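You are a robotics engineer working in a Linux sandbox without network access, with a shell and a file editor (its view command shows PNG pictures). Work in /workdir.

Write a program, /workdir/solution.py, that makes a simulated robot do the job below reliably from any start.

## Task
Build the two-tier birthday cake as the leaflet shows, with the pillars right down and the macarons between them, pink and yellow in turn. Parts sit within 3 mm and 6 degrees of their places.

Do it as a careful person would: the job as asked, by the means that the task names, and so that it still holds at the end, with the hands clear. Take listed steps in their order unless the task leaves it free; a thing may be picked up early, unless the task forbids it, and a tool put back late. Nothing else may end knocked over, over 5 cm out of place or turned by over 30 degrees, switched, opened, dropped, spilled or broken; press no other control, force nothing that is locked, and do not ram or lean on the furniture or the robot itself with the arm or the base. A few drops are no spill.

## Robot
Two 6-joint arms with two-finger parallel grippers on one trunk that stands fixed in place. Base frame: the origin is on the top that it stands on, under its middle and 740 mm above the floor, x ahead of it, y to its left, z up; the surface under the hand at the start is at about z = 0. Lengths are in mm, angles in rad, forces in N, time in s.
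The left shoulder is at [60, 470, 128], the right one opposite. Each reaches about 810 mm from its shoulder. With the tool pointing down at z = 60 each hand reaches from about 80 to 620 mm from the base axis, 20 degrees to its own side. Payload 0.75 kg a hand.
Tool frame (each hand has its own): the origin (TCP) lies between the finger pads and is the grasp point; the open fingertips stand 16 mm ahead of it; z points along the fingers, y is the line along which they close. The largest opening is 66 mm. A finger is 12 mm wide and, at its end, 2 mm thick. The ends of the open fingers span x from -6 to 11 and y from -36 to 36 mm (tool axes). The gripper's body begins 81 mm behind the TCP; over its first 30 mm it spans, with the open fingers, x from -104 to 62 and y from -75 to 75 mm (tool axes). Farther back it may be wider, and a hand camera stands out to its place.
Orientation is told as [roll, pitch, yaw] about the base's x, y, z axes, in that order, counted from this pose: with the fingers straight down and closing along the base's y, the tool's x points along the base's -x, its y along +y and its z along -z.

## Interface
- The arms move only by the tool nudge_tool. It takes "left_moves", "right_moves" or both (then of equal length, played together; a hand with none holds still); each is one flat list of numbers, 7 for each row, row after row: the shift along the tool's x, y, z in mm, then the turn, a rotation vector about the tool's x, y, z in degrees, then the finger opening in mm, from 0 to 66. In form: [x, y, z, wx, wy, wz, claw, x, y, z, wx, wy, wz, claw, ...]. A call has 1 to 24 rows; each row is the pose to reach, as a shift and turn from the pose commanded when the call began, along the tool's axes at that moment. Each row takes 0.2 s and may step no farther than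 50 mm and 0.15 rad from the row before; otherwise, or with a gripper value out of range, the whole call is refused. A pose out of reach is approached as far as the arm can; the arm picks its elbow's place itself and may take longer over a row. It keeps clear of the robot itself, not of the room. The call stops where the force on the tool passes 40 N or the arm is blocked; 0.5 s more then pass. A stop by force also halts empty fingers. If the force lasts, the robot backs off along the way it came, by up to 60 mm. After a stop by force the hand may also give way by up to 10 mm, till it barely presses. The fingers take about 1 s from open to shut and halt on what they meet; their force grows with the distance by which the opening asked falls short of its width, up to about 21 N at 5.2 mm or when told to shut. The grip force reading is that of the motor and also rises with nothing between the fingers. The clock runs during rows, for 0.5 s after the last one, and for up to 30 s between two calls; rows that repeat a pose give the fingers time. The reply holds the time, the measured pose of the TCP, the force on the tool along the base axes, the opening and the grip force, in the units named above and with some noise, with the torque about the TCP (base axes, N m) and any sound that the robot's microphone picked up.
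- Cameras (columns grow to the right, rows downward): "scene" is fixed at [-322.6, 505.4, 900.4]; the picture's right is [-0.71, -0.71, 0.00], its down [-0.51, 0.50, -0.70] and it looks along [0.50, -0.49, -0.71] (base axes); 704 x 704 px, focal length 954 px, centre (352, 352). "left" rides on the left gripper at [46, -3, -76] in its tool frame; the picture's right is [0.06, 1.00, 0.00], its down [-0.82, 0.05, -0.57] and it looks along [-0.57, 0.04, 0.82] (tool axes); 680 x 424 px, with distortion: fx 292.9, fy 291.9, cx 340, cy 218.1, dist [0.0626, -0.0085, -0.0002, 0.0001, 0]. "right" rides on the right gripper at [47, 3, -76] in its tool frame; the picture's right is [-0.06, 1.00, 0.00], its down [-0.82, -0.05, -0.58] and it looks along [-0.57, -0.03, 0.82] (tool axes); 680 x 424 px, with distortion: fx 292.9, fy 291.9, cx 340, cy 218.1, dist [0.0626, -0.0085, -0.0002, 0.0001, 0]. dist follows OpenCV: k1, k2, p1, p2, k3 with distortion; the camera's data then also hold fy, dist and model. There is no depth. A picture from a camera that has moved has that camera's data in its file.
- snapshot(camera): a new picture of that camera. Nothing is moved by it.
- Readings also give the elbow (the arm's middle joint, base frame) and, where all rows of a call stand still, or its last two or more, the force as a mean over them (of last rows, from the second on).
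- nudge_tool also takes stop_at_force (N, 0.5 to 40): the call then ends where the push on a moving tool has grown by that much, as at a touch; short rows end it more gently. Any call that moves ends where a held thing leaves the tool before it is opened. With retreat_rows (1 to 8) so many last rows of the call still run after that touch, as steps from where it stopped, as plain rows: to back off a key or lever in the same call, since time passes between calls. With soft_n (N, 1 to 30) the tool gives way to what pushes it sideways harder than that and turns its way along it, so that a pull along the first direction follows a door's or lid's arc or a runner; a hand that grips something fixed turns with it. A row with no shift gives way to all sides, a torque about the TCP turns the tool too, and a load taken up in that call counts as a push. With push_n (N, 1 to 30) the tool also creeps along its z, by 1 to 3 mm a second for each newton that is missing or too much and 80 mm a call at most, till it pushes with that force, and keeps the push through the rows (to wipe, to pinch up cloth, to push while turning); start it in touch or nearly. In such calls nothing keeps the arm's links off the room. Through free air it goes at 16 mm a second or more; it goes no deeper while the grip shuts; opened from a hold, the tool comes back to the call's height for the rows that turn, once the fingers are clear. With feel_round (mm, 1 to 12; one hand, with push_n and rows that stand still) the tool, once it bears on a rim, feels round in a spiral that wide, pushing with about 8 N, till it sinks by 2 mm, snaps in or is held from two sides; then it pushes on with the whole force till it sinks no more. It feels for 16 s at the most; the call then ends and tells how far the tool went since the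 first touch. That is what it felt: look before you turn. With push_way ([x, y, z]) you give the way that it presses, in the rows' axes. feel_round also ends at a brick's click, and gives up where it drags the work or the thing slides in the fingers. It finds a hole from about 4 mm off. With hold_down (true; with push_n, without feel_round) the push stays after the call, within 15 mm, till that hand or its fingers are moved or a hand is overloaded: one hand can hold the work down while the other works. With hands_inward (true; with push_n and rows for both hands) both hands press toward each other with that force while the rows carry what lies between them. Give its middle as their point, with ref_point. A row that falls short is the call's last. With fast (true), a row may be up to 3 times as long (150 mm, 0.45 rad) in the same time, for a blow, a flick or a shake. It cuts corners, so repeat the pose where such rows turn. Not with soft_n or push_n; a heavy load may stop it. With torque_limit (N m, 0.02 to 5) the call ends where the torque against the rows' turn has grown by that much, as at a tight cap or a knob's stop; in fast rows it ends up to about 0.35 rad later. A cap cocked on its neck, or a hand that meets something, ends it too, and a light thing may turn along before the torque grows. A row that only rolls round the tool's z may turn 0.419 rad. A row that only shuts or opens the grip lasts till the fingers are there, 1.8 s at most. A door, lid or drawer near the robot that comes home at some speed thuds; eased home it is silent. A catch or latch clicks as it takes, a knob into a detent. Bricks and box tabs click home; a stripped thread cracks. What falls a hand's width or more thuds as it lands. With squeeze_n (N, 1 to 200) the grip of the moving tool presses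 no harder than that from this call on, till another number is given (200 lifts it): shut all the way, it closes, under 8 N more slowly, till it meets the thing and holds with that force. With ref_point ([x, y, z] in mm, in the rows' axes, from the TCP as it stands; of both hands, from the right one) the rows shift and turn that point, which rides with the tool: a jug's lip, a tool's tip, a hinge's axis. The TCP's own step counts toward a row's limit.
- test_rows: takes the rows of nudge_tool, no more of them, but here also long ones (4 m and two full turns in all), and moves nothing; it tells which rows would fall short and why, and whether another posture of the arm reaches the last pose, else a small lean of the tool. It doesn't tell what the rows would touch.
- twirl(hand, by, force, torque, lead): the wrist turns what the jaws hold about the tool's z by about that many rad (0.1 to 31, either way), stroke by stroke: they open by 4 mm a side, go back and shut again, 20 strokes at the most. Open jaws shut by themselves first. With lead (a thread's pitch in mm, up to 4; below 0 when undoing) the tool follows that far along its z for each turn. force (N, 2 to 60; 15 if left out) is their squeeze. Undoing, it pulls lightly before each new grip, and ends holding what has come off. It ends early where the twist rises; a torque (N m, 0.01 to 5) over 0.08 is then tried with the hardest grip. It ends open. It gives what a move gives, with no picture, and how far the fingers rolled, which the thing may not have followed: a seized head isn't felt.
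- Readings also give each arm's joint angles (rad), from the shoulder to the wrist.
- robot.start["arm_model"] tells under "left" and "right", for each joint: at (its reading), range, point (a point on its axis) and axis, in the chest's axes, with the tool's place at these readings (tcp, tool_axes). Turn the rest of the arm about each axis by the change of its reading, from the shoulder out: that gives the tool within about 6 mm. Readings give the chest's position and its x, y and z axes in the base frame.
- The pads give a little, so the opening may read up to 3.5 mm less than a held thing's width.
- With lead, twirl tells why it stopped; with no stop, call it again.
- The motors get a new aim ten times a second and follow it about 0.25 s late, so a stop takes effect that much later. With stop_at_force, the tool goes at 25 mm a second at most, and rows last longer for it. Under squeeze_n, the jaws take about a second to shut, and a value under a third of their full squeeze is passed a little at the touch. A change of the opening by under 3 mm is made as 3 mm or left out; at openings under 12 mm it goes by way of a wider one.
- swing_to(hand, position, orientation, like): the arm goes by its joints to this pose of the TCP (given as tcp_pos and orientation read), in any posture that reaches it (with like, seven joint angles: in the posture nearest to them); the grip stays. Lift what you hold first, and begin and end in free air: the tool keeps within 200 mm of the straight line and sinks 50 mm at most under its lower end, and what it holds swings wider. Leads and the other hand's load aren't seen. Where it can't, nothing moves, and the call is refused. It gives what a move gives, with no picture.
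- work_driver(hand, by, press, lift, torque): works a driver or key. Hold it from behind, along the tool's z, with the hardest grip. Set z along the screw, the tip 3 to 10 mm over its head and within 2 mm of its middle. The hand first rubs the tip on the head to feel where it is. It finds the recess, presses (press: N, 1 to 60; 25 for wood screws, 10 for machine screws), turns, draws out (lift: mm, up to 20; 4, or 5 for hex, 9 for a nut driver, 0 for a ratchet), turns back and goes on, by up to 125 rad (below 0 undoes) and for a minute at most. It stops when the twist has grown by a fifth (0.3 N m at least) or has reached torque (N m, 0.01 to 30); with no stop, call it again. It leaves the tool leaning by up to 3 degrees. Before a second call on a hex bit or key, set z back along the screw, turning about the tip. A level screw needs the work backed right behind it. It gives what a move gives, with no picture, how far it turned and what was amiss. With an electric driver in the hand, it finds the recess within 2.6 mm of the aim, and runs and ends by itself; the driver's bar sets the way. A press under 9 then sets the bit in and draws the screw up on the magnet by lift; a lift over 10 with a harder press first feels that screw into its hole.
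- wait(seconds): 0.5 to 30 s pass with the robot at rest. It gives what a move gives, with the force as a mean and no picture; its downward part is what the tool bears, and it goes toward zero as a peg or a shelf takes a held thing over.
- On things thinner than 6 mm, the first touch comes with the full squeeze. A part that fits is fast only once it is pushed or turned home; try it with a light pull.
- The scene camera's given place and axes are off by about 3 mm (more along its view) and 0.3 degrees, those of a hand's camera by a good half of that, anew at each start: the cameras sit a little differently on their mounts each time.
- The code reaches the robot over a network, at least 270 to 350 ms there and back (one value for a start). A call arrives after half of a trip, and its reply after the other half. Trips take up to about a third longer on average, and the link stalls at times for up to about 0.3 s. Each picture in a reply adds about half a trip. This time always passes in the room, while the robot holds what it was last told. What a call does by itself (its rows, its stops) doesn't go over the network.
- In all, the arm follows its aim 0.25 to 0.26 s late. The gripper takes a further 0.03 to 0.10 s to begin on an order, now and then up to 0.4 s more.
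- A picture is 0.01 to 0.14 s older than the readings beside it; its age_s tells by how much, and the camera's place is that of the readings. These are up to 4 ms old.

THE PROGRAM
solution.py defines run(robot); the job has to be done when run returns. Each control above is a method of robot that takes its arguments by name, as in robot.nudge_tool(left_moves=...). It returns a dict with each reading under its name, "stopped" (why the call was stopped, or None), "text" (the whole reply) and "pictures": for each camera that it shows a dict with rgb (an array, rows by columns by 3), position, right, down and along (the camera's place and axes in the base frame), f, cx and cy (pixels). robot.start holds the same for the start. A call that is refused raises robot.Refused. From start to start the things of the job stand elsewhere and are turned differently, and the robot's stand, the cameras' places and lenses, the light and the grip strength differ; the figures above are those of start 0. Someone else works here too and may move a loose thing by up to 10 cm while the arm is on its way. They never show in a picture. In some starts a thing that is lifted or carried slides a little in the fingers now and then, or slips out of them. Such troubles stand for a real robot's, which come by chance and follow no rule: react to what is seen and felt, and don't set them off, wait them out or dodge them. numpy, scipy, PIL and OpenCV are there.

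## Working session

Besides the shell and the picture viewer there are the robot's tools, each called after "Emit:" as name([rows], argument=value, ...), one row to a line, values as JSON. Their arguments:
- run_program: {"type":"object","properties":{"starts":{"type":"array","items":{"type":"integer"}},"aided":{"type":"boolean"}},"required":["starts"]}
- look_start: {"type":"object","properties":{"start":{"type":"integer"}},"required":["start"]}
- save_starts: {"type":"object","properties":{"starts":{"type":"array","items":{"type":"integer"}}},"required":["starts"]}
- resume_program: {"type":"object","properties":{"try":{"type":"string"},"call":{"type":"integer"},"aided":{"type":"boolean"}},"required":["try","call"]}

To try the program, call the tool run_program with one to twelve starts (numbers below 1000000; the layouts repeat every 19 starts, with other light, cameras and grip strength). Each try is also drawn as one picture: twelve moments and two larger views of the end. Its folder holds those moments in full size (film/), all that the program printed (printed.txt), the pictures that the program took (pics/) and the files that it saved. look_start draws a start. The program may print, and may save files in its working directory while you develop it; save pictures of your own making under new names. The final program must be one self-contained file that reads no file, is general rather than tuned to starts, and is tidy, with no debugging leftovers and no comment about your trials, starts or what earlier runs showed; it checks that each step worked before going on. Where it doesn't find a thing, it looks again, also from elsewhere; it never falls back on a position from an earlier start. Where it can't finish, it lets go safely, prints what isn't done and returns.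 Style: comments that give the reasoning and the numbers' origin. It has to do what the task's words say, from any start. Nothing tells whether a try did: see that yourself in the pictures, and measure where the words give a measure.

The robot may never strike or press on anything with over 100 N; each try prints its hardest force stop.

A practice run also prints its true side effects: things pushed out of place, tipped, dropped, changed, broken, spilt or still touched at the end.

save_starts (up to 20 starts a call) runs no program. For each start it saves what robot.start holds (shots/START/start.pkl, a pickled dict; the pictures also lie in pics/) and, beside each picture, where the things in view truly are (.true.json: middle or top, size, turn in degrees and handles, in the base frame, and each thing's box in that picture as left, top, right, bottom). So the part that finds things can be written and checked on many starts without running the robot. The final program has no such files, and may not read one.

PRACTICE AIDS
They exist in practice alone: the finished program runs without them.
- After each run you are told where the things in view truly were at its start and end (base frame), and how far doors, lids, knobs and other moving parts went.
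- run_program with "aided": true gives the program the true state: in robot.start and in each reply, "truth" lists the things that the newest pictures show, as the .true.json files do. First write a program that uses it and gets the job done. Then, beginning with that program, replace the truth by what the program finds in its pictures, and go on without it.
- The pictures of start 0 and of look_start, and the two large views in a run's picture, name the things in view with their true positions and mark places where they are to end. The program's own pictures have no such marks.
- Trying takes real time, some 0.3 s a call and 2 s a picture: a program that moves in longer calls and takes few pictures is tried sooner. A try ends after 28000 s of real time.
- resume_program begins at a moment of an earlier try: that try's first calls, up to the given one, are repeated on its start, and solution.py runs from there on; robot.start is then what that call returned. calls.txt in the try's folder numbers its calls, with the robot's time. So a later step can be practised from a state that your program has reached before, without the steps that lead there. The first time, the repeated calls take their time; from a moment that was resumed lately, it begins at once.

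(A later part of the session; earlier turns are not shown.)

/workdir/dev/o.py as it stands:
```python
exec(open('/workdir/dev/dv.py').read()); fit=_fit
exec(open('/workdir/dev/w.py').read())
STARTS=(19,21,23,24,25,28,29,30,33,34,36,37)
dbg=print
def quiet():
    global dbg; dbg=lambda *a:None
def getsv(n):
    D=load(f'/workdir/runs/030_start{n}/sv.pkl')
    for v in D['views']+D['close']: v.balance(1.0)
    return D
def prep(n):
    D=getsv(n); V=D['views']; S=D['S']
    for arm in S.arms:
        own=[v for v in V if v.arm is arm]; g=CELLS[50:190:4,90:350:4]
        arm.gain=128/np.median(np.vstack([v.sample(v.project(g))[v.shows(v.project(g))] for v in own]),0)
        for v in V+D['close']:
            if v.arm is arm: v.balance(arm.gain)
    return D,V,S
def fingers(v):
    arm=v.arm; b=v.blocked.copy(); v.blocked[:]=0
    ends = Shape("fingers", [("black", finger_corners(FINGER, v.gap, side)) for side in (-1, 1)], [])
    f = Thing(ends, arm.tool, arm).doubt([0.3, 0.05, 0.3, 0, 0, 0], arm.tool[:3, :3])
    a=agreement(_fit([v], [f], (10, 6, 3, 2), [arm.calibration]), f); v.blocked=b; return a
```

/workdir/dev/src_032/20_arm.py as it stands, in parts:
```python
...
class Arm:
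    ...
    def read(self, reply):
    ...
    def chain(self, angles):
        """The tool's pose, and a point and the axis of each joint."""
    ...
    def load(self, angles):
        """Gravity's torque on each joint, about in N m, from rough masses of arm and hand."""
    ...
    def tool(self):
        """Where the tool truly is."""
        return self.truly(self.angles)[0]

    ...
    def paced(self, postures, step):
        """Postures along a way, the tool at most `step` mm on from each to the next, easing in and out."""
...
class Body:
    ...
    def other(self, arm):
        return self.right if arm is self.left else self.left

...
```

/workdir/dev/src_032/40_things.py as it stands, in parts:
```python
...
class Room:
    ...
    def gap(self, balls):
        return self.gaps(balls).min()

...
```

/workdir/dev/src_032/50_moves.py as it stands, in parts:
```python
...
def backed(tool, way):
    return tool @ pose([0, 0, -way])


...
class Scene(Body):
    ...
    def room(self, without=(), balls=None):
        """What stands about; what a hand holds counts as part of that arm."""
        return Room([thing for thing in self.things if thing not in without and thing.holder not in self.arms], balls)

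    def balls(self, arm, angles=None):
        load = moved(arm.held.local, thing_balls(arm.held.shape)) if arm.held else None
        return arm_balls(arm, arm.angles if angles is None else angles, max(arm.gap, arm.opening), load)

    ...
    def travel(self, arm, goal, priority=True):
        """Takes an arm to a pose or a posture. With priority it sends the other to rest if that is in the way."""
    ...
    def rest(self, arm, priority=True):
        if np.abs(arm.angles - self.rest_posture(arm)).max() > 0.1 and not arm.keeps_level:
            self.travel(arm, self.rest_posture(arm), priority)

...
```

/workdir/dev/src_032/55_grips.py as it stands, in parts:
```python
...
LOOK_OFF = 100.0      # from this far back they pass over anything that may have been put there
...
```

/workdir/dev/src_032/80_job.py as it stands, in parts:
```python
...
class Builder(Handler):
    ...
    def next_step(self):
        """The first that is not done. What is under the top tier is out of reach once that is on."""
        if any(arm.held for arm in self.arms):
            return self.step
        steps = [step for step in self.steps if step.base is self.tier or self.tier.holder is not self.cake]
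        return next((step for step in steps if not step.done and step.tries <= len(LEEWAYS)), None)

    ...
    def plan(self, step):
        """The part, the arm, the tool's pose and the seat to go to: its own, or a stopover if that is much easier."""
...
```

```bash
cd /workdir && cat dev/dv.py dev/w.py /tmp/c.py dev/dry.py dev/fits.py; grep -n "SETBACK\|STOPPED" runs/032_start*/dbg.txt
```

```text
"""dev helpers: load src modules, draw overlays"""
import sys,os,glob,pickle,json
import numpy as np, cv2
np.set_printoptions(suppress=True,linewidth=200,precision=2)
for f in sorted(glob.glob('/workdir/src/*.py')): exec(compile(open(f).read(),f,'exec'))
exec(open('/workdir/dev/h.py').read()); SAVE_FITS=False
def overlay(view,things,views=None,sc=2,box=None):
    im=cv2.resize(np.clip(view.rgb,0,255).astype(np.uint8),None,fx=sc,fy=sc,interpolation=cv2.INTER_CUBIC)[...,::-1].copy()
    for t in things:
        fr=t.drawn(views or [view]); pts,nr,num=outline(view,t.pieces,fr)
        if not len(pts): continue
        px=view.project(apply(fr,pts)); e,g=seek_edges(view,px,nr,np.array([t.pieces[n][0] for n in num]),2)
        for p,q,ok in zip(px,e,g):
            cv2.circle(im,tuple(int(v) for v in np.round((p+.5)*sc-.5)),1,(0,255,0) if ok and np.linalg.norm(p-q)<1.3 else (0,0,255),-1)
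    if view.blocked.any():
        cs,_=cv2.findContours(cv2.resize(view.blocked,None,fx=sc,fy=sc,interpolation=cv2.INTER_NEAREST),cv2.RETR_LIST,cv2.CHAIN_APPROX_SIMPLE); cv2.drawContours(im,cs,-1,(255,255,0),1)
    if box: im=im[int(box[1]*sc):int(box[3]*sc),int(box[0]*sc):int(box[2]*sc)]
    return im
def sheet(ims,cols,out):
    H=max(i.shape[0] for i in ims);W=max(i.shape[1] for i in ims)
    rows=-(-len(ims)//cols); M=np.zeros((H*rows,W*cols,3),np.uint8)
    for k,i in enumerate(ims): M[k//cols*H:k//cols*H+i.shape[0],k%cols*W:k%cols*W+i.shape[1]]=i
    cv2.imwrite(out,M)
def measure(views,make,x0,sig,things,iters=6,also=(),reach=2):
    """fit shape numbers x (make(x) sets things' pieces) by alternating with pose fits: coordinate search on edge misses"""
    from scipy.optimize import least_squares
    x=np.array(x0,float)
    for it in range(iters):
        make(x); M=[]
        for v in views:
            for t in things:
                fr=t.frame([v]); pts,nr,num=outline(v,t.pieces,fr)
                if len(pts)<5: continue
                e,g=seek_edges(v,v.project(apply(fr,pts)),nr,np.array([t.pieces[n][0] for n in num]),reach)
                # each point follows its two nearest corners (segment) 
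                W=[]
                for p,n in zip(pts[g],num[g]):
                    C=t.pieces[n][1]; D=C-p; d=np.linalg.norm(D,axis=1)+1e-9; U=D/d[:,None]; G=U@U.T; G=G+1e-6*(d[:,None]+d[None]); a,b=np.unravel_index(G.argmin(),G.shape); W.append((n,a,b,d[a]/(d[a]+d[b])))
                if W: M.append((v,t,W,nr[g],e[g]))
        us=[v.error for v in views]+[t.error for t in things]; 
        u0=[u.value.copy() for u in us]
        def res(y):
            make(y[:len(x)]); out=[(y[:len(x)]-x0)/sig]
            for k,u in enumerate(us):
                u.value=y[len(x)+6*k:len(x)+6*k+6].copy(); out.append(u.value/(VIEW_SPREAD*3 if k<len(views) else things[k-len(views)].sp))
            for v,t,W,nr,e in M:
                off=np.r_[0,np.cumsum([len(p[1]) for p in t.pieces])]; C=np.vstack([p[1] for p in t.pieces]); W=np.array(W); n=W[:,0].astype(int)
                P=C[off[n]+W[:,1].astype(int)]*(1-W[:,3:])+C[off[n]+W[:,2].astype(int)]*W[:,3:]
                out.append(np.nan_to_num(((v.project(apply(t.frame([v]),P))-e)*nr).sum(1))/0.5)
            return np.concatenate(out)
        y0=np.r_[x,np.concatenate(u0)]
        sc=np.r_[sig,np.tile(VIEW_SPREAD,len(views)),np.concatenate([t.sp for t in things])]; y=y0
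        for _ in range(2):
            r=res(y); J=np.array([(res(y+0.01*sc*e)-r)/.01 for e in np.eye(len(y))]).T; w=1/(1+(r/1.5)**2); w[:len(y)]=1
            y=y-sc*np.linalg.solve(J.T@(J*w[:,None]),J.T@(w*r))
        r=res(y); x=y[:len(x)]
        if it==iters-1: print(it,x,'med %.2f'%(0.5*np.median(abs(r))),len(r))
    return x
def measure2(groups,make,x0,sig,iters=6,reach=2,room=None,vs=1):
    """groups: list of (views, things); shape numbers x shared"""
    x=np.array(x0,float); views=[v for g in groups for v in g[0]]; things=list({id(t):t for g in groups for t in g[1]}.values())
    for it in range(iters):
        make(x); M=[]
        for gv,gt in groups:
          for v in gv:
            for t in gt:
                fr=t.frame([v]); pts,nr,num=outline(v,t.pieces,fr)
                if room is not None and len(pts): ok=room.in_sight(v.camera[:3,3],apply(fr,pts),t); pts,nr,num=pts[ok],nr[ok],num[ok]
                if len(pts)<5: continue
                e,g=seek_edges(v,v.project(apply(fr,pts)),nr,np.array([t.pieces[n][0] for n in num]),reach if it>1 else 2*reach)
                W=[]
                for p,n in zip(pts[g],num[g]):
                    C=t.pieces[n][1]; D=C-p; d=np.linalg.norm(D,axis=1)+1e-9; U=D/d[:,None]; G=U@U.T; G=G+1e-6*(d[:,None]+d[None]); a,b=np.unravel_index(G.argmin(),G.shape); W.append((n,a,b,d[a]/(d[a]+d[b])))
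                if W: M.append((v,t,W,nr[g],e[g]))
        us=[v.error for v in views]+[t.error for t in things]
        u0=[u.value.copy() for u in us]
        def res(y):
            make(y[:len(x)]); out=[(y[:len(x)]-x0)/sig]
            for k,u in enumerate(us):
                u.value=y[len(x)+6*k:len(x)+6*k+6].copy(); out.append(u.value/(VIEW_SPREAD*vs if k<len(views) else things[k-len(views)].sp))
            for v,t,W,nr,e in M:
                off=np.r_[0,np.cumsum([len(p[1]) for p in t.pieces])]; C=np.vstack([p[1] for p in t.pieces]); W=np.array(W); n=W[:,0].astype(int)
                P=C[off[n]+W[:,1].astype(int)]*(1-W[:,3:])+C[off[n]+W[:,2].astype(int)]*W[:,3:]
                out.append(np.nan_to_num(((v.project(apply(t.frame([v]),P))-e)*nr).sum(1))/0.5)
            return np.concatenate(out)
        y=np.r_[x,np.concatenate(u0)]
        sc=np.r_[sig,np.tile(VIEW_SPREAD,len(views)),np.concatenate([t.sp for t in things])]
        for _ in range(2):
            r=res(y); J=np.array([(res(y+0.01*sc*e)-r)/.01 for e in np.eye(len(y))]).T; w=1/(1+(r/1.5)**2); w[:len(y)]=1
            y=y-sc*np.linalg.solve(J.T@(J*w[:,None]),J.T@(w*r))
        r=res(y); x=y[:len(x)]
        if it==iters-1: print(it,x,'med %.2f'%(0.5*np.median(abs(r))),len(r))
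    return x
def cut(v,things,centre,w=180,h=260,sc=2,views=None):
    c=v.project(np.array(centre,float)); x,y=int(np.clip(c[0]-w/2,0,v.width-w)),int(np.clip(c[1]-h/2,0,v.height-h))
    return overlay(v,things,views,sc=sc,box=(x,y,x+w,y+h))
# ---- dev: world from truth, calibration
def from_truth(S,T):
    fr=lambda t,z=0,per=2*np.pi: pose([*t['centre'][:2],z],about_z(wrap(np.radians(t['yaw']),per)))
    S.cake=Thing(CAKE,fr(T['large blue cake'][0],0,np.pi/2))
    S.tier=Thing(TIER,fr(T['small white cake'][0],50,np.pi/2)); S.riser=Thing(RISER,fr(T['small white cake'][0]))
    S.pillars=[Thing(PILLAR,fr(t,4)) for t in T['white cake pillar']]; S.candles=[Thing(CANDLE,fr(t,4)) for t in T['red candle']]
    S.blocks=[Thing(sh,pose([*np.mean([r.place for r in rods],0)[:2],0],rods[0].rough[:3,:3])) for sh,rods in((PILLAR_BLOCK,S.pillars),(CANDLE_BLOCK,S.candles))]
    for b,rods in zip(S.blocks,(S.pillars,S.candles)):
        for r in rods: r.put(r.frame(),b)
    S.macarons=[Thing(MACARONS[c],fr(t)) for c in MACARONS for t in T.get(c+' macaron',[])]
    S.things+=[S.cake,S.tier,S.riser,*S.pillars,*S.candles,*S.blocks,*S.macarons,Thing(LEAFLET,pose([S.cake.place[0]+185,0,0]))]
    if 'gold star topper' in T:
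        t=T['gold star topper'][0]; A=about_z(np.radians(t['yaw']))@turn([np.radians(92),0,0]); S.star=Thing(STAR,pose(np.array(t['centre'])-A[:,2]*58,A)); S.things.append(S.star)
def steps(S):
    hs=sorted(PILLAR_HOLES,key=lambda h:-length(apply(S.cake.frame(),h)-S.left.shoulder))
    out=[(S.pillars,S.cake,pose(h-UP*58)) for h in hs]
    for k in sorted(range(4),key=lambda k:-length(apply(S.cake.frame(),heading(k*np.pi/2)*72)-S.right.shoulder)):
        out.append(([m for m in S.macarons if m.shape is MACARONS[('yellow','pink')[k%2]]],S.cake,pose(heading(k*np.pi/2)*72+UP*70)))
    out.append(([S.tier],S.cake,pose(UP*122)))
    out.append(([S.star],S.tier,pose(STAR_HOLE-UP*22,about_z(np.pi/2))))
    out+=[(S.candles,S.tier,pose(CANDLE_HOLES[k]-UP*22)) for k in (0,3,1,2)]
    return out
def go(R,S,first,last):
    for n,(things,base,seat) in list(enumerate(steps(S)))[first:last]:
        dump(S,'st%02d.pkl'%n); dbg('=== STEP',n,'call',R.n,'t',R.t,'real %.0f'%(time.time()-T0))
        if base is S.tier and not getattr(S,'turned',0):
            S.turned=1; f=min(spun(TIER,S.tier.frame()),key=lambda f:-f[0,0]); S.tier.put(f,S.cake)
        S.fill([t for t in things if t.holder is not base],base,seat)
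    dump(S,'st%02d.pkl'%last); dbg('=== END',last,'call',R.n,'t',R.t,'real %.0f'%(time.time()-T0))
def resume(R,path):
    S=load(path); S.robot=R
    shapes={s.name:s for s in [*globals().values(),*MACARONS.values()] if isinstance(s,Shape)}
    for t in S.things:
        t.shape=shapes[t.shape.name]; t.pieces=t.shape.pieces
        if len(t.error.value)==6: t.rough=t.local; t.error=Unknown(np.zeros(7),SURE)
    for t in S.things:
        if t.shape in RODS and t.holder in (S.cake,S.tier):
            b=t.holder; b.pieces=[p for p in b.pieces if p[0]!='sponge' or length((p[1].mean(0)-t.local[:3,3])[:2])>5]
    return S
T0=time.time()
exec(open('/workdir/dev/o.py').read())
R=sys.argv[1]
for d in sorted(glob.glob(f'runs/{R}_start*')):
    F=sorted(glob.glob(d+'/st*.pkl')); S=load(F[0]); print(d)
    for a in S.arms:
        v=a.calibration.value; s=a.calibration.spread
        print('  ',a.side[0],'deg',np.degrees(v[:6]),'give',v[6:9]*1e3,'cam',v[9:12],np.degrees(v[12:]),'| sd',np.degrees(s[:6]))
    S2,views,things,T=load(d+'/rec001.pkl')
    class Q: truth=T
    print('   cake',S.cake.place[:2]-T['large blue cake'][0]['centre'][:2],'tier',S.tier.place[:2]-T['small white cake'][0]['centre'][:2],[ (t.shape.name[:2],Spy.near(Q,t).split('est-true')[-1]) for t in S.things if t.shape in RODS or t.shape in MACARONS.values()][::2])
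"""kinematic dry run with perfect perception"""
exec(open('/workdir/dev/o.py').read())
VERB=os.environ.get('V')
NOTES=[]
def dbg(*a):
    s=' '.join(str(x) for x in a)
    if VERB: print(s)
    if any(k in s for k in ('NO HELPER','SETBACK','STOPOVER','no travel','LOW')): NOTES.append(CUR[0]+s.strip()[:60])
    if s.startswith('=== STEP'): CUR[0]='%s:'%a[1]
    if s.startswith('PICK'): PICKS.append(a[1][:2]+a[2][0].upper()+(a[3] if a[1] in('star','candle') else a[3].split('/')[1].strip('s')) if a[0]=='PICK' else 'tier'+a[1][0].upper())
CUR=['']; PICKS=[]
def keep(S): return ''
def record(*a): return ''
def agreement(*a): return 0.9
class Fake:
    n=0; t=0
    class Refused(Exception): pass
    def __init__(s,start): s.start=start
    def wait(s,**k): return None
    def near(s,t): return ''
def truth_of(n):
    T={}
    for c in ('scene','left','right'):
        J=json.load(open(f'/workdir/shots/{n}/pics/000_{c}.true.json')); J=J if isinstance(J,list) else J['things']
        for t in J:
            if not any(length(np.array(u['centre'])-t['centre'])<3 for u in T.get(t['name'],[])): T.setdefault(t['name'],[]).append(t)
    for m in STARTS:
        if m%19==n and any(len(T.get(k,[]))<c for k,c in (('gold star topper',1),('cake leaflet',1),('pink macaron',2),('yellow macaron',2))):
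            for k,v in getsv(m)['truth'].items():
                if len(v)>len(T.get(k,[])): T[k]=v
    T['n']=n
    return T
LEAF={1:(542,-3),3:(507,-55),0:(461,-138),2:(571,-26),4:(532,8),5:(451,-53),6:(535,27),9:(542,150),10:(550,-40),11:(502,-91),14:(387,34),15:(519,0),17:(569,32),18:(408,103)}
class Dry(Builder):
    worst=99; rows=0; elbow=0
    def take(s,r): return r
    def check_seats(s,*a): pass
    def anchor(s,arm): arm.way=np.zeros(6); arm.command=arm.angles+arm.lead(arm.angles,arm.way)
    def follow(s,arm,legs,**o):
        qs=np.vstack([arm.paced(*l) for l in legs]); s.rows+=len(qs)+4; s.robot.n+=1; s.robot.t=round(s.rows*.2)
        arm.gap=max(arm.opening,arm.held.shape.width+1 if arm.held else 0)
        room=s.room([t for t in s.things if t is s.target or (t is s.riser and s.target is s.tier)],balls=coarse(s.balls(s.other(arm))) if not s.meeting else None)
        for q in qs:
            g=room.gap(arm_balls(arm,q,arm.gap))
            if arm is s.left: s.elbow=max(s.elbow,arm.chain(q)[1][2][1])
            if g<s.worst: s.worst=g; s.where=CUR[0]+sys._getframe(2).f_code.co_name
        arm.angles=qs[-1]; return True
    target=None; meeting=False; where=''
    def grip(s,arm,opening,rows=1,**o):
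        arm.opening=opening; arm.gap=max(opening,s.target.shape.width+1 if opening==0 else 0); arm.read_gap=s.target.shape.width*.9; s.rows+=9
    def look(s,arm):
        s.rows+=2
        class V: pass
        v=V(); v.arm=arm; v.tool=arm.tool; return v
    def measure(s,*a,**k): return None
    def gauge(s,arm,eyes,others=()):
        s.rows+=2*len(eyes); return None
    def pick(s,arm,thing,tool): s.target=thing; return super().pick(arm,thing,tool)
    def pick_tier(s,seat): s.target=s.tier; return super().pick_tier(seat)
    def take_stock(s,views): pass
    def get_bearings(s):
        s.survey(); T=s.T
        fr=lambda t,z=0,per=2*np.pi: pose([*t['centre'][:2],z],about_z(wrap(np.radians(t['yaw']),per)))
        s.cake.put(fr(T['large blue cake'][0],0,np.pi/2)); s.tier.put(fr(T['small white cake'][0],50,np.pi/2)); s.riser.put(fr(T['small white cake'][0]))
        used=set()
        for t in s.stock:
            if t.shape in BLOCKS:
                rods=T['white cake pillar' if t.shape is PILLAR_BLOCK else 'red candle']; P=np.array([r['centre'][:2] for r in rods],float)
                d=P[cdist(P,P).argmax()//len(P)]-P[cdist(P,P).argmax()%len(P)]
                t.put(pose([*P.mean(0),0],about_z(bearing(d))))
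            elif t.shape is LEAFLET:
                u=T.get('cake leaflet',[{'centre':s.cake.place+[260,0,0],'yaw':-90}])[0]; A=about_z(np.radians(u['yaw']+90)); t.put(pose(np.r_[u['centre'][:2],0]-A[:,0]*90,A))
                if s.T['n'] in LEAF: t.put(pose([*LEAF[s.T['n']],0],A))
            elif t.shape is STAR:
                u=T['gold star topper'][0]; A=about_z(np.radians(u['yaw']))@turn([np.radians(92),0,0]); t.put(pose(np.array(u['centre'])-A[:,2]*58,A))
            elif t.shape in MACARONS.values():
                L=[u for u in T.get(t.shape.name,[]) if id(u) not in used] or [{'centre':[150,-330,0],'yaw':0}]; used.add(id(L[0])); t.put(fr(L[0]))
        s.things+=s.stock+[s.riser]
        slants = (0, 0.8), (-1.2, 0.6), (1.2, 0.6), (0, 0.3), (0.6, 0.5), (-0.6, 1.0)
        k=len(s.circle(s.cake.place + UP * (CAKE_TOP + 5), slants, (230, 280)))
        if k<12: NOTES.append('circle%d'%k)
SETBACKS=3
if __name__=='__main__':
  for n in [int(a) for a in sys.argv[1:]] or range(19):
    t0=time.time(); NOTES.clear(); PICKS.clear(); CUR[0]=''
    S=Dry(Fake(pickle.load(open(f'/workdir/shots/{n}/start.pkl','rb')))); S.T=truth_of(n)
    import io,contextlib
    with contextlib.redirect_stdout(sys.stdout if VERB else io.StringIO()): S.build(); S.leave()
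    print(n,'done',sum(s.done for s in S.steps),'t',S.robot.t,'cpu %.0f'%(time.time()-t0),'gap %.1f'%S.worst,S.where,'elbow %.0f'%S.elbow,' '.join(PICKS),NOTES,flush=True)
import sys,glob,cv2,numpy as np
# fits.py RUN cols scale n1 n2 ...
d=glob.glob('/workdir/runs/%s*'%sys.argv[1])[0]; cols=int(sys.argv[2]); sc=float(sys.argv[3]); ims=[]
for n in sys.argv[4:]:
    im=cv2.imread(d+'/fit%03d.jpg'%int(n))
    for k in range(im.shape[1]//1020):
        p=cv2.resize(im[:,k*1020:(k+1)*1020],None,fx=sc,fy=sc,interpolation=cv2.INTER_AREA); cv2.putText(p,n,(5,20),0,.7,(0,255,255),2); ims.append(p)
H,W=ims[0].shape[:2]; rows=-(-len(ims)//cols); M=np.zeros((H*rows,W*cols,3),np.uint8)
for k,i in enumerate(ims): M[k//cols*H:k//cols*H+H,k%cols*W:k%cols*W+W]=i
cv2.imwrite('/workdir/v/a.jpg',M,[1,90])
runs/032_start0/dbg.txt:409:!!! SETBACK the top tier hung too far down call 367 t 718.6
runs/032_start0/dbg.txt:514:!!! SETBACK the left arm was held up on its way call 489 t 972.1
runs/032_start0/dbg.txt:617:!!! SETBACK the fingers did not get the candle call 585 t 1143.6
runs/032_start0/dbg.txt:766:!!! SETBACK the left arm was held up on its way call 699 t 1357.5
runs/032_start17/dbg.txt:168:!!! SETBACK the pillar could not be aimed at its place call 125 t 259.2
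runs/032_start17/dbg.txt:252:!!! SETBACK the pillar could not be aimed at its place call 192 t 388.7
runs/032_start17/dbg.txt:326:!!! SETBACK the pillar could not be aimed at its place call 276 t 534.2
```

```bash
cd /workdir && sed -n 478,492p runs/032_start0/calls.txt | cut -c1-400; echo; sed -n 694,702p runs/032_start0/calls.txt | cut -c1-400; grep -n -B8 "held up" runs/032_start0/dbg.txt | cut -c1-220
```

```text
478 943.3 s nudge_tool
479 945.2 s nudge_tool
480 946.4 s nudge_tool
481 948.4 s nudge_tool
482 948.8 s snapshot
483 949.3 s snapshot
484 953.5 s nudge_tool
485 957.4 s nudge_tool
486 962.1 s nudge_tool
487 966.5 s nudge_tool
488 971.0 s nudge_tool
489 972.1 s swing_to
490 973.4 s wait
491 977.2 s nudge_tool
492 981.0 s nudge_tool

694 1348.8 s nudge_tool
695 1350.8 s nudge_tool
696 1351.1 s snapshot
697 1355.2 s nudge_tool
698 1356.5 s nudge_tool
699 1357.5 s swing_to
700 1362.6 s nudge_tool
701 1366.1 s nudge_tool
702 1367.3 s nudge_tool
506-   lowered 9.0 [0.3  0.42 1.69] [ 1.3 -0.3  1.4] TRUE [265.0, -48.0, 216.0] tilt 1 yaw 92.0 est-true [-0.3 -1.  -0. ]
507-   lowered 1.0 [0.3  0.65 1.3 ] [-0.8  0.7  0.8] TRUE [265.0, -48.0, 207.0] tilt 1 yaw 91.0 est-true [-0.3 -0.8  0.6]
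508-      check rec090.pkl
509-      fit090 top tier 0.94 star 0.89
510-   seated star [-0.08  0.63 23.62] [-0.09  0.6  89.1 ] squash 0.000 agree 0.89 0.94 TRUE [265.0, -47.0, 204.0] tilt 0 yaw 91.0 est-true [-0.9 -1.1  1. ]
511-=== STEP 10 call 483 t 948.4 real 1102 cpu 109
512-   choice 8.0 
513-PICK candle left h43/58s call 483 948.4
514:!!! SETBACK the left arm was held up on its way call 489 t 972.1
--
758-      fit125 candle 0.82
759-      close rec126.pkl
760-      fit126 candle 0.84
761-   around [ 0.33 -0.63 -0.52] TRUE [377.0, 166.0, 45.0] tilt 0 yaw -65.0 est-true [-0.  -3.2 -0.5]
762-      gauge rec127.pkl
763-      hyp 10 0.75
764-      fit127 candle 0.73
765-      slip [-0.9   0.    0.53] [-0.35 -0.81 -0.23] gap 8.6
766:!!! SETBACK the left arm was held up on its way call 699 t 1357.5
```

```bash
cd /workdir && ls runs/032_start0 | grep -v "^p0\|^fit\|^rec" ; ls runs/032_start0/film; cat > /tmp/a.py <<'E'
exec(open('/workdir/dev/o.py').read())
S=load('/workdir/runs/032_start0/st483.pkl')
class R: n=0;t=0
S.robot=R
st=S.next_step(); thing,arm,tool,seat=S.plan(st)
print(arm.side,tool[:3,3],arm.angles,S.right.angles, S.right.tool[:3,3])
def follow(arm,legs,**o):
    qs=np.vstack([arm.paced(*l) for l in legs]); print('follow',arm.side,len(qs),[len(l[0]) for l in legs])
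    for q in qs[::3]: print('   ',q,arm.chain(q)[0][:3,3],'elbow',arm.chain(q)[1][2], 'gap %.0f'%S.room().gap(S.balls(arm,q)))
    print(qs[-1]); arm.angles=qs[-1]; return True
S.follow=follow
S.rest(S.other(arm)); S.travel(arm,backed(tool,LOOK_OFF))
print(arm.limits.T)
E
python3 /tmp/a.py
```

```text
calls.txt
dbg.txt
film
film.png
pics
printed.txt
solution.py
st051.pkl
st081.pkl
st111.pkl
st140.pkl
st171.pkl
st201.pkl
st243.pkl
st272.pkl
st296.pkl
st306.pkl
st333.pkl
st343.pkl
st392.pkl
st402.pkl
st441.pkl
st483.pkl
st514.pkl
st569.pkl
st609.pkl
st637.pkl
st684.pkl
st704.pkl
00_0s.png
01_41s.png
02_99s.png
03_168s.png
04_244s.png
05_341s.png
06_428s.png
07_592s.png
08_826s.png
09_1022s.png
10_1193s.png
11_1374s.png
   choice 8.0 
left [334.68 275.3   54.83] [ 1.66  0.7   1.08 -1.42  1.68  1.85] [ 0.87 -0.14  1.74  0.43  1.1  -0.82] [ 264.34 -120.2   262.19]
follow right 11 [4]
    [ 0.84 -0.17  1.75  0.4   1.13 -0.77] [ 269.47 -132.03  262.74] elbow [  65.86 -463.46  433.64] gap 61
    [ 0.67 -0.3   1.79  0.25  1.33 -0.49] [ 287.95 -227.05  273.08] elbow [  34.82 -490.01  432.09] gap 141
    [ 0.52 -0.42  1.83  0.12  1.5  -0.23] [ 284.67 -313.33  281.91] elbow [   0.74 -504.18  426.05] gap 177
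    [ 0.4  -0.52  1.86  0.01  1.64 -0.03] [ 267.23 -379.15  289.28] elbow [ -29.05 -508.05  418.08] gap 173
[ 0.39 -0.53  1.86  0.    1.66 -0.01]
follow left 48 [10, 4]
    [ 1.66  0.7   1.07 -1.42  1.68  1.83] [208.9  -51.03 237.77] elbow [ 38.08 232.77 319.87] gap 9
    [ 1.66  0.67  0.98 -1.43  1.7   1.72] [208.89 -50.94 276.62] elbow [ 38.5  237.25 325.31] gap 16
    [ 1.66  0.67  0.85 -1.45  1.72  1.59] [208.88 -50.86 315.46] elbow [ 38.55 237.77 325.93] gap 22
    [ 1.66  0.68  0.75 -1.47  1.73  1.5 ] [208.87 -50.85 339.41] elbow [ 38.3  235.15 322.79] gap 26
    [ 1.66  0.8   0.21 -1.54  1.77  1.08] [210.6  -27.15 427.47] elbow [ 36.33 214.07 293.88] gap 40
    [ 1.57  0.82  0.11 -1.43  1.81  0.73] [253.67 -10.41 416.8 ] elbow [ 60.75 209.27 288.01] gap 85
    [ 1.44  0.8   0.21 -1.24  1.84  0.44] [307.76  -1.58 370.05] elbow [ 94.7  215.16 293.66] gap 79
    [ 1.3   0.78  0.32 -1.04  1.87  0.15] [355.15  20.68 322.22] elbow [127.8  225.8  299.35] gap 43
    [ 1.16  0.76  0.43 -0.83  1.91 -0.16] [392.89  54.32 275.65] elbow [159.42 241.22 305.11] gap 37
    [ 1.02  0.73  0.54 -0.63  1.94 -0.47] [418.77  96.12 233.03] elbow [188.84 261.37 310.94] gap 80
    [ 0.87  0.71  0.66 -0.41  1.98 -0.79] [432.09 141.86 197.27] elbow [215.14 285.97 316.83] gap 97
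    [ 0.72  0.68  0.77 -0.19  2.02 -1.12] [434.22 187.01 171.  ] elbow [237.36 314.38 322.72] gap 80
    [ 0.57  0.66  0.89  0.03  2.06 -1.45] [428.64 227.92 155.93] elbow [254.63 345.53 328.53] gap 86
    [ 0.42  0.63  1.01  0.25  2.09 -1.77] [420.05 262.98 152.25] elbow [266.44 378.05 334.17] gap 82
    [ 0.27  0.61  1.12  0.46  2.13 -2.09] [412.68 293.02 158.53] elbow [272.78 410.48 339.55] gap 90
    [ 0.16  0.62  1.25  0.6   2.1  -2.38] [410.48 313.79 141.79] elbow [280.63 433.59 336.72] gap 86
[ 0.16  0.66  1.3   0.57  2.03 -2.43]
[[-3.05 -1.82  0.03 -3.05 -1.83 -3.05]
 [ 3.05  1.22  3.11  3.05  2.2   3.05]]
```

```bash
cd /workdir && sed -n 514,620p runs/032_start0/dbg.txt | grep -v "test\|cand " | cut -c1-200
```

```text
!!! SETBACK the left arm was held up on its way call 489 t 972.1
=== STEP 10 call 514 t 1026.3 real 1166 cpu 118
   choice 8.0 
PICK candle left h43/58s call 514 1026.3
      close rec091.pkl
      fit091 candle 0.78
      close rec092.pkl
      fit092 candle 0.75
      close rec093.pkl
      fit093 candle 0.73
   around [-0.15  0.07  0.95] TRUE [327.0, 275.0, 45.0] tilt 0 yaw -64.0 est-true [ 1.3 -1.6 -0.5]
      gauge rec094.pkl
      hyp 10 0.82
      fit094 candle 0.82
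      slip [0.55 1.23 0.09] [ 0.96  0.27 -0.07] gap 8.6
      gauge rec095.pkl
      hyp 24 0.85
      fit095 candle 0.68 top tier 0.78 star 0.93
      slip [-0.03  1.57 -0.1 ] [-3.1  -0.38  0.14] gap 8.6
   miss [ 1.73 35.87  3.1 ] agree 0.68 0.78 TRUE [292.0, -50.0, 221.0] tilt 1 yaw -30.0 est-true [1.1 1.3 2.6]
      gauge rec096.pkl
      hyp 10 0.65
      fit096 candle 0.64 top tier 0.72 star 0.91
      slip [-0.   -0.2  -0.12] [ 2.13 -0.05  0.01] gap 8.6
   miss [ 0.64 25.58  2.1 ] agree 0.64 0.72 TRUE [292.0, -51.0, 210.0] tilt 2 yaw -30.0 est-true [0.9 1.  3.3]
      gauge rec097.pkl
      hyp 10 0.77
      fit097 candle 0.67 top tier 0.75 star 0.92
      slip [0.01 0.52 0.15] [1.  0.  0.1] gap 8.6
   miss [ 0.75 24.52  0.95] agree 0.67 0.75 TRUE [293.0, -51.0, 209.0] tilt 1 yaw -31.0 est-true [0.8 0.3 3.2]
   lowered 17.0 [ 0.75 -0.31  3.08] [ 2. -3.  3.] TRUE [293.0, -51.0, 205.0] tilt 1 yaw -30.0 est-true [1.3 0.8 2.8]
   lowered 9.0 [-0.22 -0.41  6.59] [1.1 0.1 4.8] TRUE [293.0, -51.0, 201.0] tilt 1 yaw -31.0 est-true [0.3 0.6 2.3]
      gauge rec098.pkl
      hyp 10 0.78
      fit098 candle 0.70 top tier 0.75 star 0.91
      slip [ 0.05  0.02 -0.1 ] [ 0.56 -0.05  0.04] gap 8.6
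   miss [ 0.6  25.61  0.54] agree 0.70 0.75 TRUE [293.0, -50.0, 211.0] tilt 1 yaw -31.0 est-true [0.7 0.5 2.3]
   lowered 17.0 [-0.21  0.02  3.15] [0.5 0.2 4.2] TRUE [293.0, -51.0, 205.0] tilt 2 yaw -30.0 est-true [0.4 1.1 2.8]
   lowered 9.0 [-0.08 -0.09  5.64] [-1.6  0.1  5.4] TRUE [293.0, -51.0, 200.0] tilt 2 yaw -31.0 est-true [0.5 0.9 2.4]
      gauge rec099.pkl
      hyp 10 0.76
      fit099 candle 0.65 top tier 0.81 star 0.87
      slip [-0.01 -0.09  0.06] [-0.66 -0.02  0.03] gap 8.6
   miss [ 1.25 23.42  1.1 ] agree 0.65 0.81 TRUE [293.0, -50.0, 208.0] tilt 2 yaw -30.0 est-true [ 1.3 -0.6  3.1]
      gauge rec100.pkl
      hyp 10 0.78
      fit100 candle 0.74 top tier 0.77 star 0.92
      slip [-0.01 -0.4  -0.01] [-1.01 -0.03 -0.03] gap 8.6
   miss [ 0.91 24.04  0.93] agree 0.74 0.77 TRUE [293.0, -50.0, 210.0] tilt 0 yaw -31.0 est-true [0.9 0.7 1.7]
   lowered 17.0 [-1.46 -0.12  3.  ] [0.  1.9 2.6] TRUE [292.0, -50.0, 205.0] tilt 1 yaw -30.0 est-true [ 0.1 -0.1  2.7]
   lowered 9.0 [-0.83 -1.42  5.3 ] [0.4 0.6 6.3] TRUE [292.0, -52.0, 200.0] tilt 0 yaw -30.0 est-true [0.7 0.5 2. ]
      gauge rec101.pkl
      hyp 10 0.69
      fit101 candle 0.71 top tier 0.73 star 0.93
      slip [ 0.02 -0.4  -0.09] [-0.21  0.08  0.01] gap 8.6
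   miss [ 1.15 27.07  0.16] agree 0.71 0.73 TRUE [293.0, -50.0, 212.0] tilt 1 yaw -31.0 est-true [-0.4 -0.   2.8]
   lowered 17.0 [0.76 0.91 0.55] [ 0.6 -0.3  1.1] TRUE [294.0, -50.0, 202.0] tilt 1 yaw -31.0 est-true [0.3 0.4 3.2]
   lowered 9.0 [1.29 1.07 1.45] [0.5 1.5 1.3] TRUE [295.0, -50.0, 195.0] tilt 1 yaw -31.0 est-true [-0.1  0.6  3.1]
   lowered 1.0 [ 0.94  0.93 -0.78] [ 1.4 -0.1  3.6] TRUE [294.0, -50.0, 185.0] tilt 1 yaw -31.0 est-true [0.4 0.5 2.9]
      check rec102.pkl
      fit102 top tier 0.87 candle 0.70
   seated candle [29.33  0.2  25.24] [ 0.5  0.5 -0. ] squash -0.000 agree 0.70 0.87 TRUE [295.0, -47.0, 186.0] tilt 0 yaw -30.0 est-true [-2.  -3.1  3.1]
=== STEP 11 call 569 t 1111.5 real 1295 cpu 125
   choice 6.6 
PICK candle right h43/45 call 569 1111.5
      close rec103.pkl
      fit103 candle 0.85
      close rec104.pkl
      fit104 candle 0.87
      close rec105.pkl
      fit105 candle 0.86
   around [2.95 1.5  4.91] TRUE [398.0, 131.0, 45.0] tilt 0 yaw -64.0 est-true [ 1.2 -1.6 -0.5]
   shut at 13.3
!!! SETBACK the fingers did not get the candle call 585 t 1143.6
```

```bash
cd /workdir && sed -n 75,170p runs/032_start17/dbg.txt | grep -v "test\|cand " | cut -c1-200
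```

```text
=== STEP 0 call 51 t 111.7 real 172 cpu 44
   choice 9.2 
PICK pillar left h78/30 call 51 111.7
      close rec001.pkl
      fit001 pillar 0.98
      close rec002.pkl
      fit002 pillar 1.00
      close rec003.pkl
      fit003 pillar 0.90
   around [ 0.82 -0.51  1.08] TRUE [239.0, 370.0, 59.0] tilt 0 yaw -64.0 est-true [ 8.1 -1.5 -0. ]
      gauge rec004.pkl
      hyp 10 0.77
      fit004 pillar 0.75
      slip [0.44 0.21 0.53] [-0.27  1.01  0.2 ] gap 14.5
      gauge rec005.pkl
      hyp 10 0.64
      fit005 pillar 0.66 large cake 0.97
      slip [ 2.34  1.85 -0.64] [-1.76  1.45  0.24] gap 14.5
   miss [ 2.31 73.34  1.98] agree 0.66 0.97 TRUE [337.0, 2.0, 139.0] tilt 2 yaw -91.0 est-true [ 9.8 -2.4  1.3]
      gauge rec006.pkl
      hyp 10 0.68
      fit006 pillar 0.62 large cake 0.96
      slip [ 1.71  0.44 -0.23] [-0.31  1.25 -0.01] gap 14.5
   miss [ 0.69 61.96  1.19] agree 0.62 0.96 TRUE [338.0, 5.0, 128.0] tilt 3 yaw -91.0 est-true [ 9.6 -3.9  1. ]
   lowered 53.0 [ 0.2  -0.24 -0.8 ] [ 2.  -2.3  0. ] TRUE [338.0, 6.0, 119.0] tilt 4 yaw -91.0 est-true [ 9.8 -4.2  0.1]
   lowered 35.7 [ 0.63 -0.06 -0.5 ] [ 0.6 -1.5  2.1] TRUE [337.0, 5.0, 102.0] tilt 5 yaw -91.0 est-true [11.4 -3.4  0.2]
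   lowered 18.3 [ 1.04 -1.38  7.43] [0.8 0.1 5.6] TRUE [338.0, 4.0, 92.0] tilt 4 yaw -91.0 est-true [11.  -4.   0.9]
      gauge rec007.pkl
      hyp 10 0.62
      fit007 pillar 0.58 large cake 0.94
      slip [0.94 0.63 0.1 ] [-1.45  2.06  0.14] gap 14.5
   miss [ 0.82 60.79  2.65] agree 0.58 0.94 TRUE [337.0, 6.0, 128.0] tilt 3 yaw -91.0 est-true [11.1 -4.  -0.2]
      gauge rec008.pkl
      hyp 24 0.62
      fit008 pillar 0.56 large cake 0.94
      slip [3.48 0.39 0.39] [-0.21  2.8  -0.38] gap 14.5
   miss [ 1.79 61.48  2.65] agree 0.56 0.94 TRUE [337.0, 7.0, 128.0] tilt 5 yaw -91.0 est-true [10.5 -6.6  0.5]
      gauge rec009.pkl
      hyp 10 0.60
      fit009 pillar 0.60 large cake 0.96
      slip [2.4  0.74 0.09] [-0.53  1.75 -0.  ] gap 14.5
   miss [ 1.21 62.41  1.87] agree 0.60 0.96 TRUE [337.0, 9.0, 128.0] tilt 8 yaw -90.0 est-true [11.4 -8.   1.4]
   lowered 53.0 [-0.05  0.25 -0.69] [ 1.5 -2.1 -0.3] TRUE [336.0, 10.0, 118.0] tilt 9 yaw -91.0 est-true [11.5 -7.7  1.2]
   lowered 35.7 [ 0.49 -0.42  5.76] [-1.7  0.7  7.5] TRUE [336.0, 9.0, 107.0] tilt 10 yaw -91.0 est-true [12.2 -7.9  1.6]
      gauge rec010.pkl
      hyp 10 0.58
      fit010 pillar 0.56 large cake 0.96
      slip [0.83 0.25 0.33] [-0.28  1.13 -0.  ] gap 14.5
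   miss [ 1.91 59.55  1.48] agree 0.56 0.96 TRUE [336.0, 10.0, 125.0] tilt 9 yaw -91.0 est-true [11.6 -9.   1.5]
   lowered 53.0 [-0.62  0.5  -1.44] [ 2.5 -3.3  0. ] TRUE [335.0, 12.0, 117.0] tilt 10 yaw -91.0 est-true [11.5 -8.5  1.5]
   lowered 35.7 [ 1.38 -0.77  5.65] [-2.   2.7  8.5] TRUE [336.0, 11.0, 107.0] tilt 10 yaw -90.0 est-true [12.8 -9.3  1.5]
      gauge rec011.pkl
      hyp 10 0.57
      fit011 pillar 0.56 large cake 0.97
      slip [1.48 0.42 0.31] [-0.67  1.6   0.06] gap 14.5
   miss [ 2.59 61.16  1.91] agree 0.56 0.97 TRUE [335.0, 11.0, 128.0] tilt 10 yaw -91.0 est-true [12.1 -9.4  0.2]
   lowered 53.0 [0.32 0.03 0.75] [ 0.7 -2.  -0.8] TRUE [335.0, 14.0, 119.0] tilt 11 yaw -91.0 est-true [12.1 -9.7  1.7]
   lowered 35.7 [ 1.17 -1.22  6.78] [-3.   2.7  8.8] TRUE [335.0, 13.0, 107.0] tilt 11 yaw -90.0 est-true [ 13.2 -10.5   2.7]
      gauge rec012.pkl
      hyp 24 0.55
      fit012 pillar 0.52 large cake 0.97
      slip [2.86 0.58 0.87] [-0.53  2.83 -0.07] gap 14.5
   miss [ 4.05 61.83  2.79] agree 0.52 0.97 TRUE [334.0, 14.0, 128.0] tilt 11 yaw -91.0 est-true [ 12.6 -12.1   0.8]
   lowered 53.0 [-0.41 -0.27 -0.09] [ 1.7 -3.4  0.2] TRUE [333.0, 19.0, 118.0] tilt 13 yaw -90.0 est-true [ 12.6 -13.3   1.9]
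   lowered 35.7 [ 1.15 -0.76  7.79] [-2.1  3.1 10.4] TRUE [334.0, 17.0, 108.0] tilt 15 yaw -90.0 est-true [ 13.5 -12.2   2.8]
      gauge rec013.pkl
      hyp 10 0.49
      fit013 pillar 0.49 large cake 0.95
      slip [3.33 0.63 0.98] [-0.36  2.29 -0.16] gap 14.5
   miss [ 1.65 58.66  2.64] agree 0.49 0.95 TRUE [333.0, 21.0, 124.0] tilt 14 yaw -90.0 est-true [ 13.5 -15.3   1.7]
   lowered 53.0 [ 0.49 -0.33  2.33] [ 0.7 -1.9 -0.4] TRUE [333.0, 22.0, 119.0] tilt 17 yaw -90.0 est-true [ 13.3 -15.3   3.5]
   lowered 35.7 [ 0.99 -2.13  9.25] [-2.4  4.3 10.6] TRUE [333.0, 20.0, 109.0] tilt 16 yaw -90.0 est-true [ 14.  -15.5   3.5]
!!! SETBACK the pillar could not be aimed at its place call 125 t 259.2
```

```bash
cd /workdir && python3 dev/fits.py 032_start0 2 0.9 94 96 99
```

```text
(no output)
```

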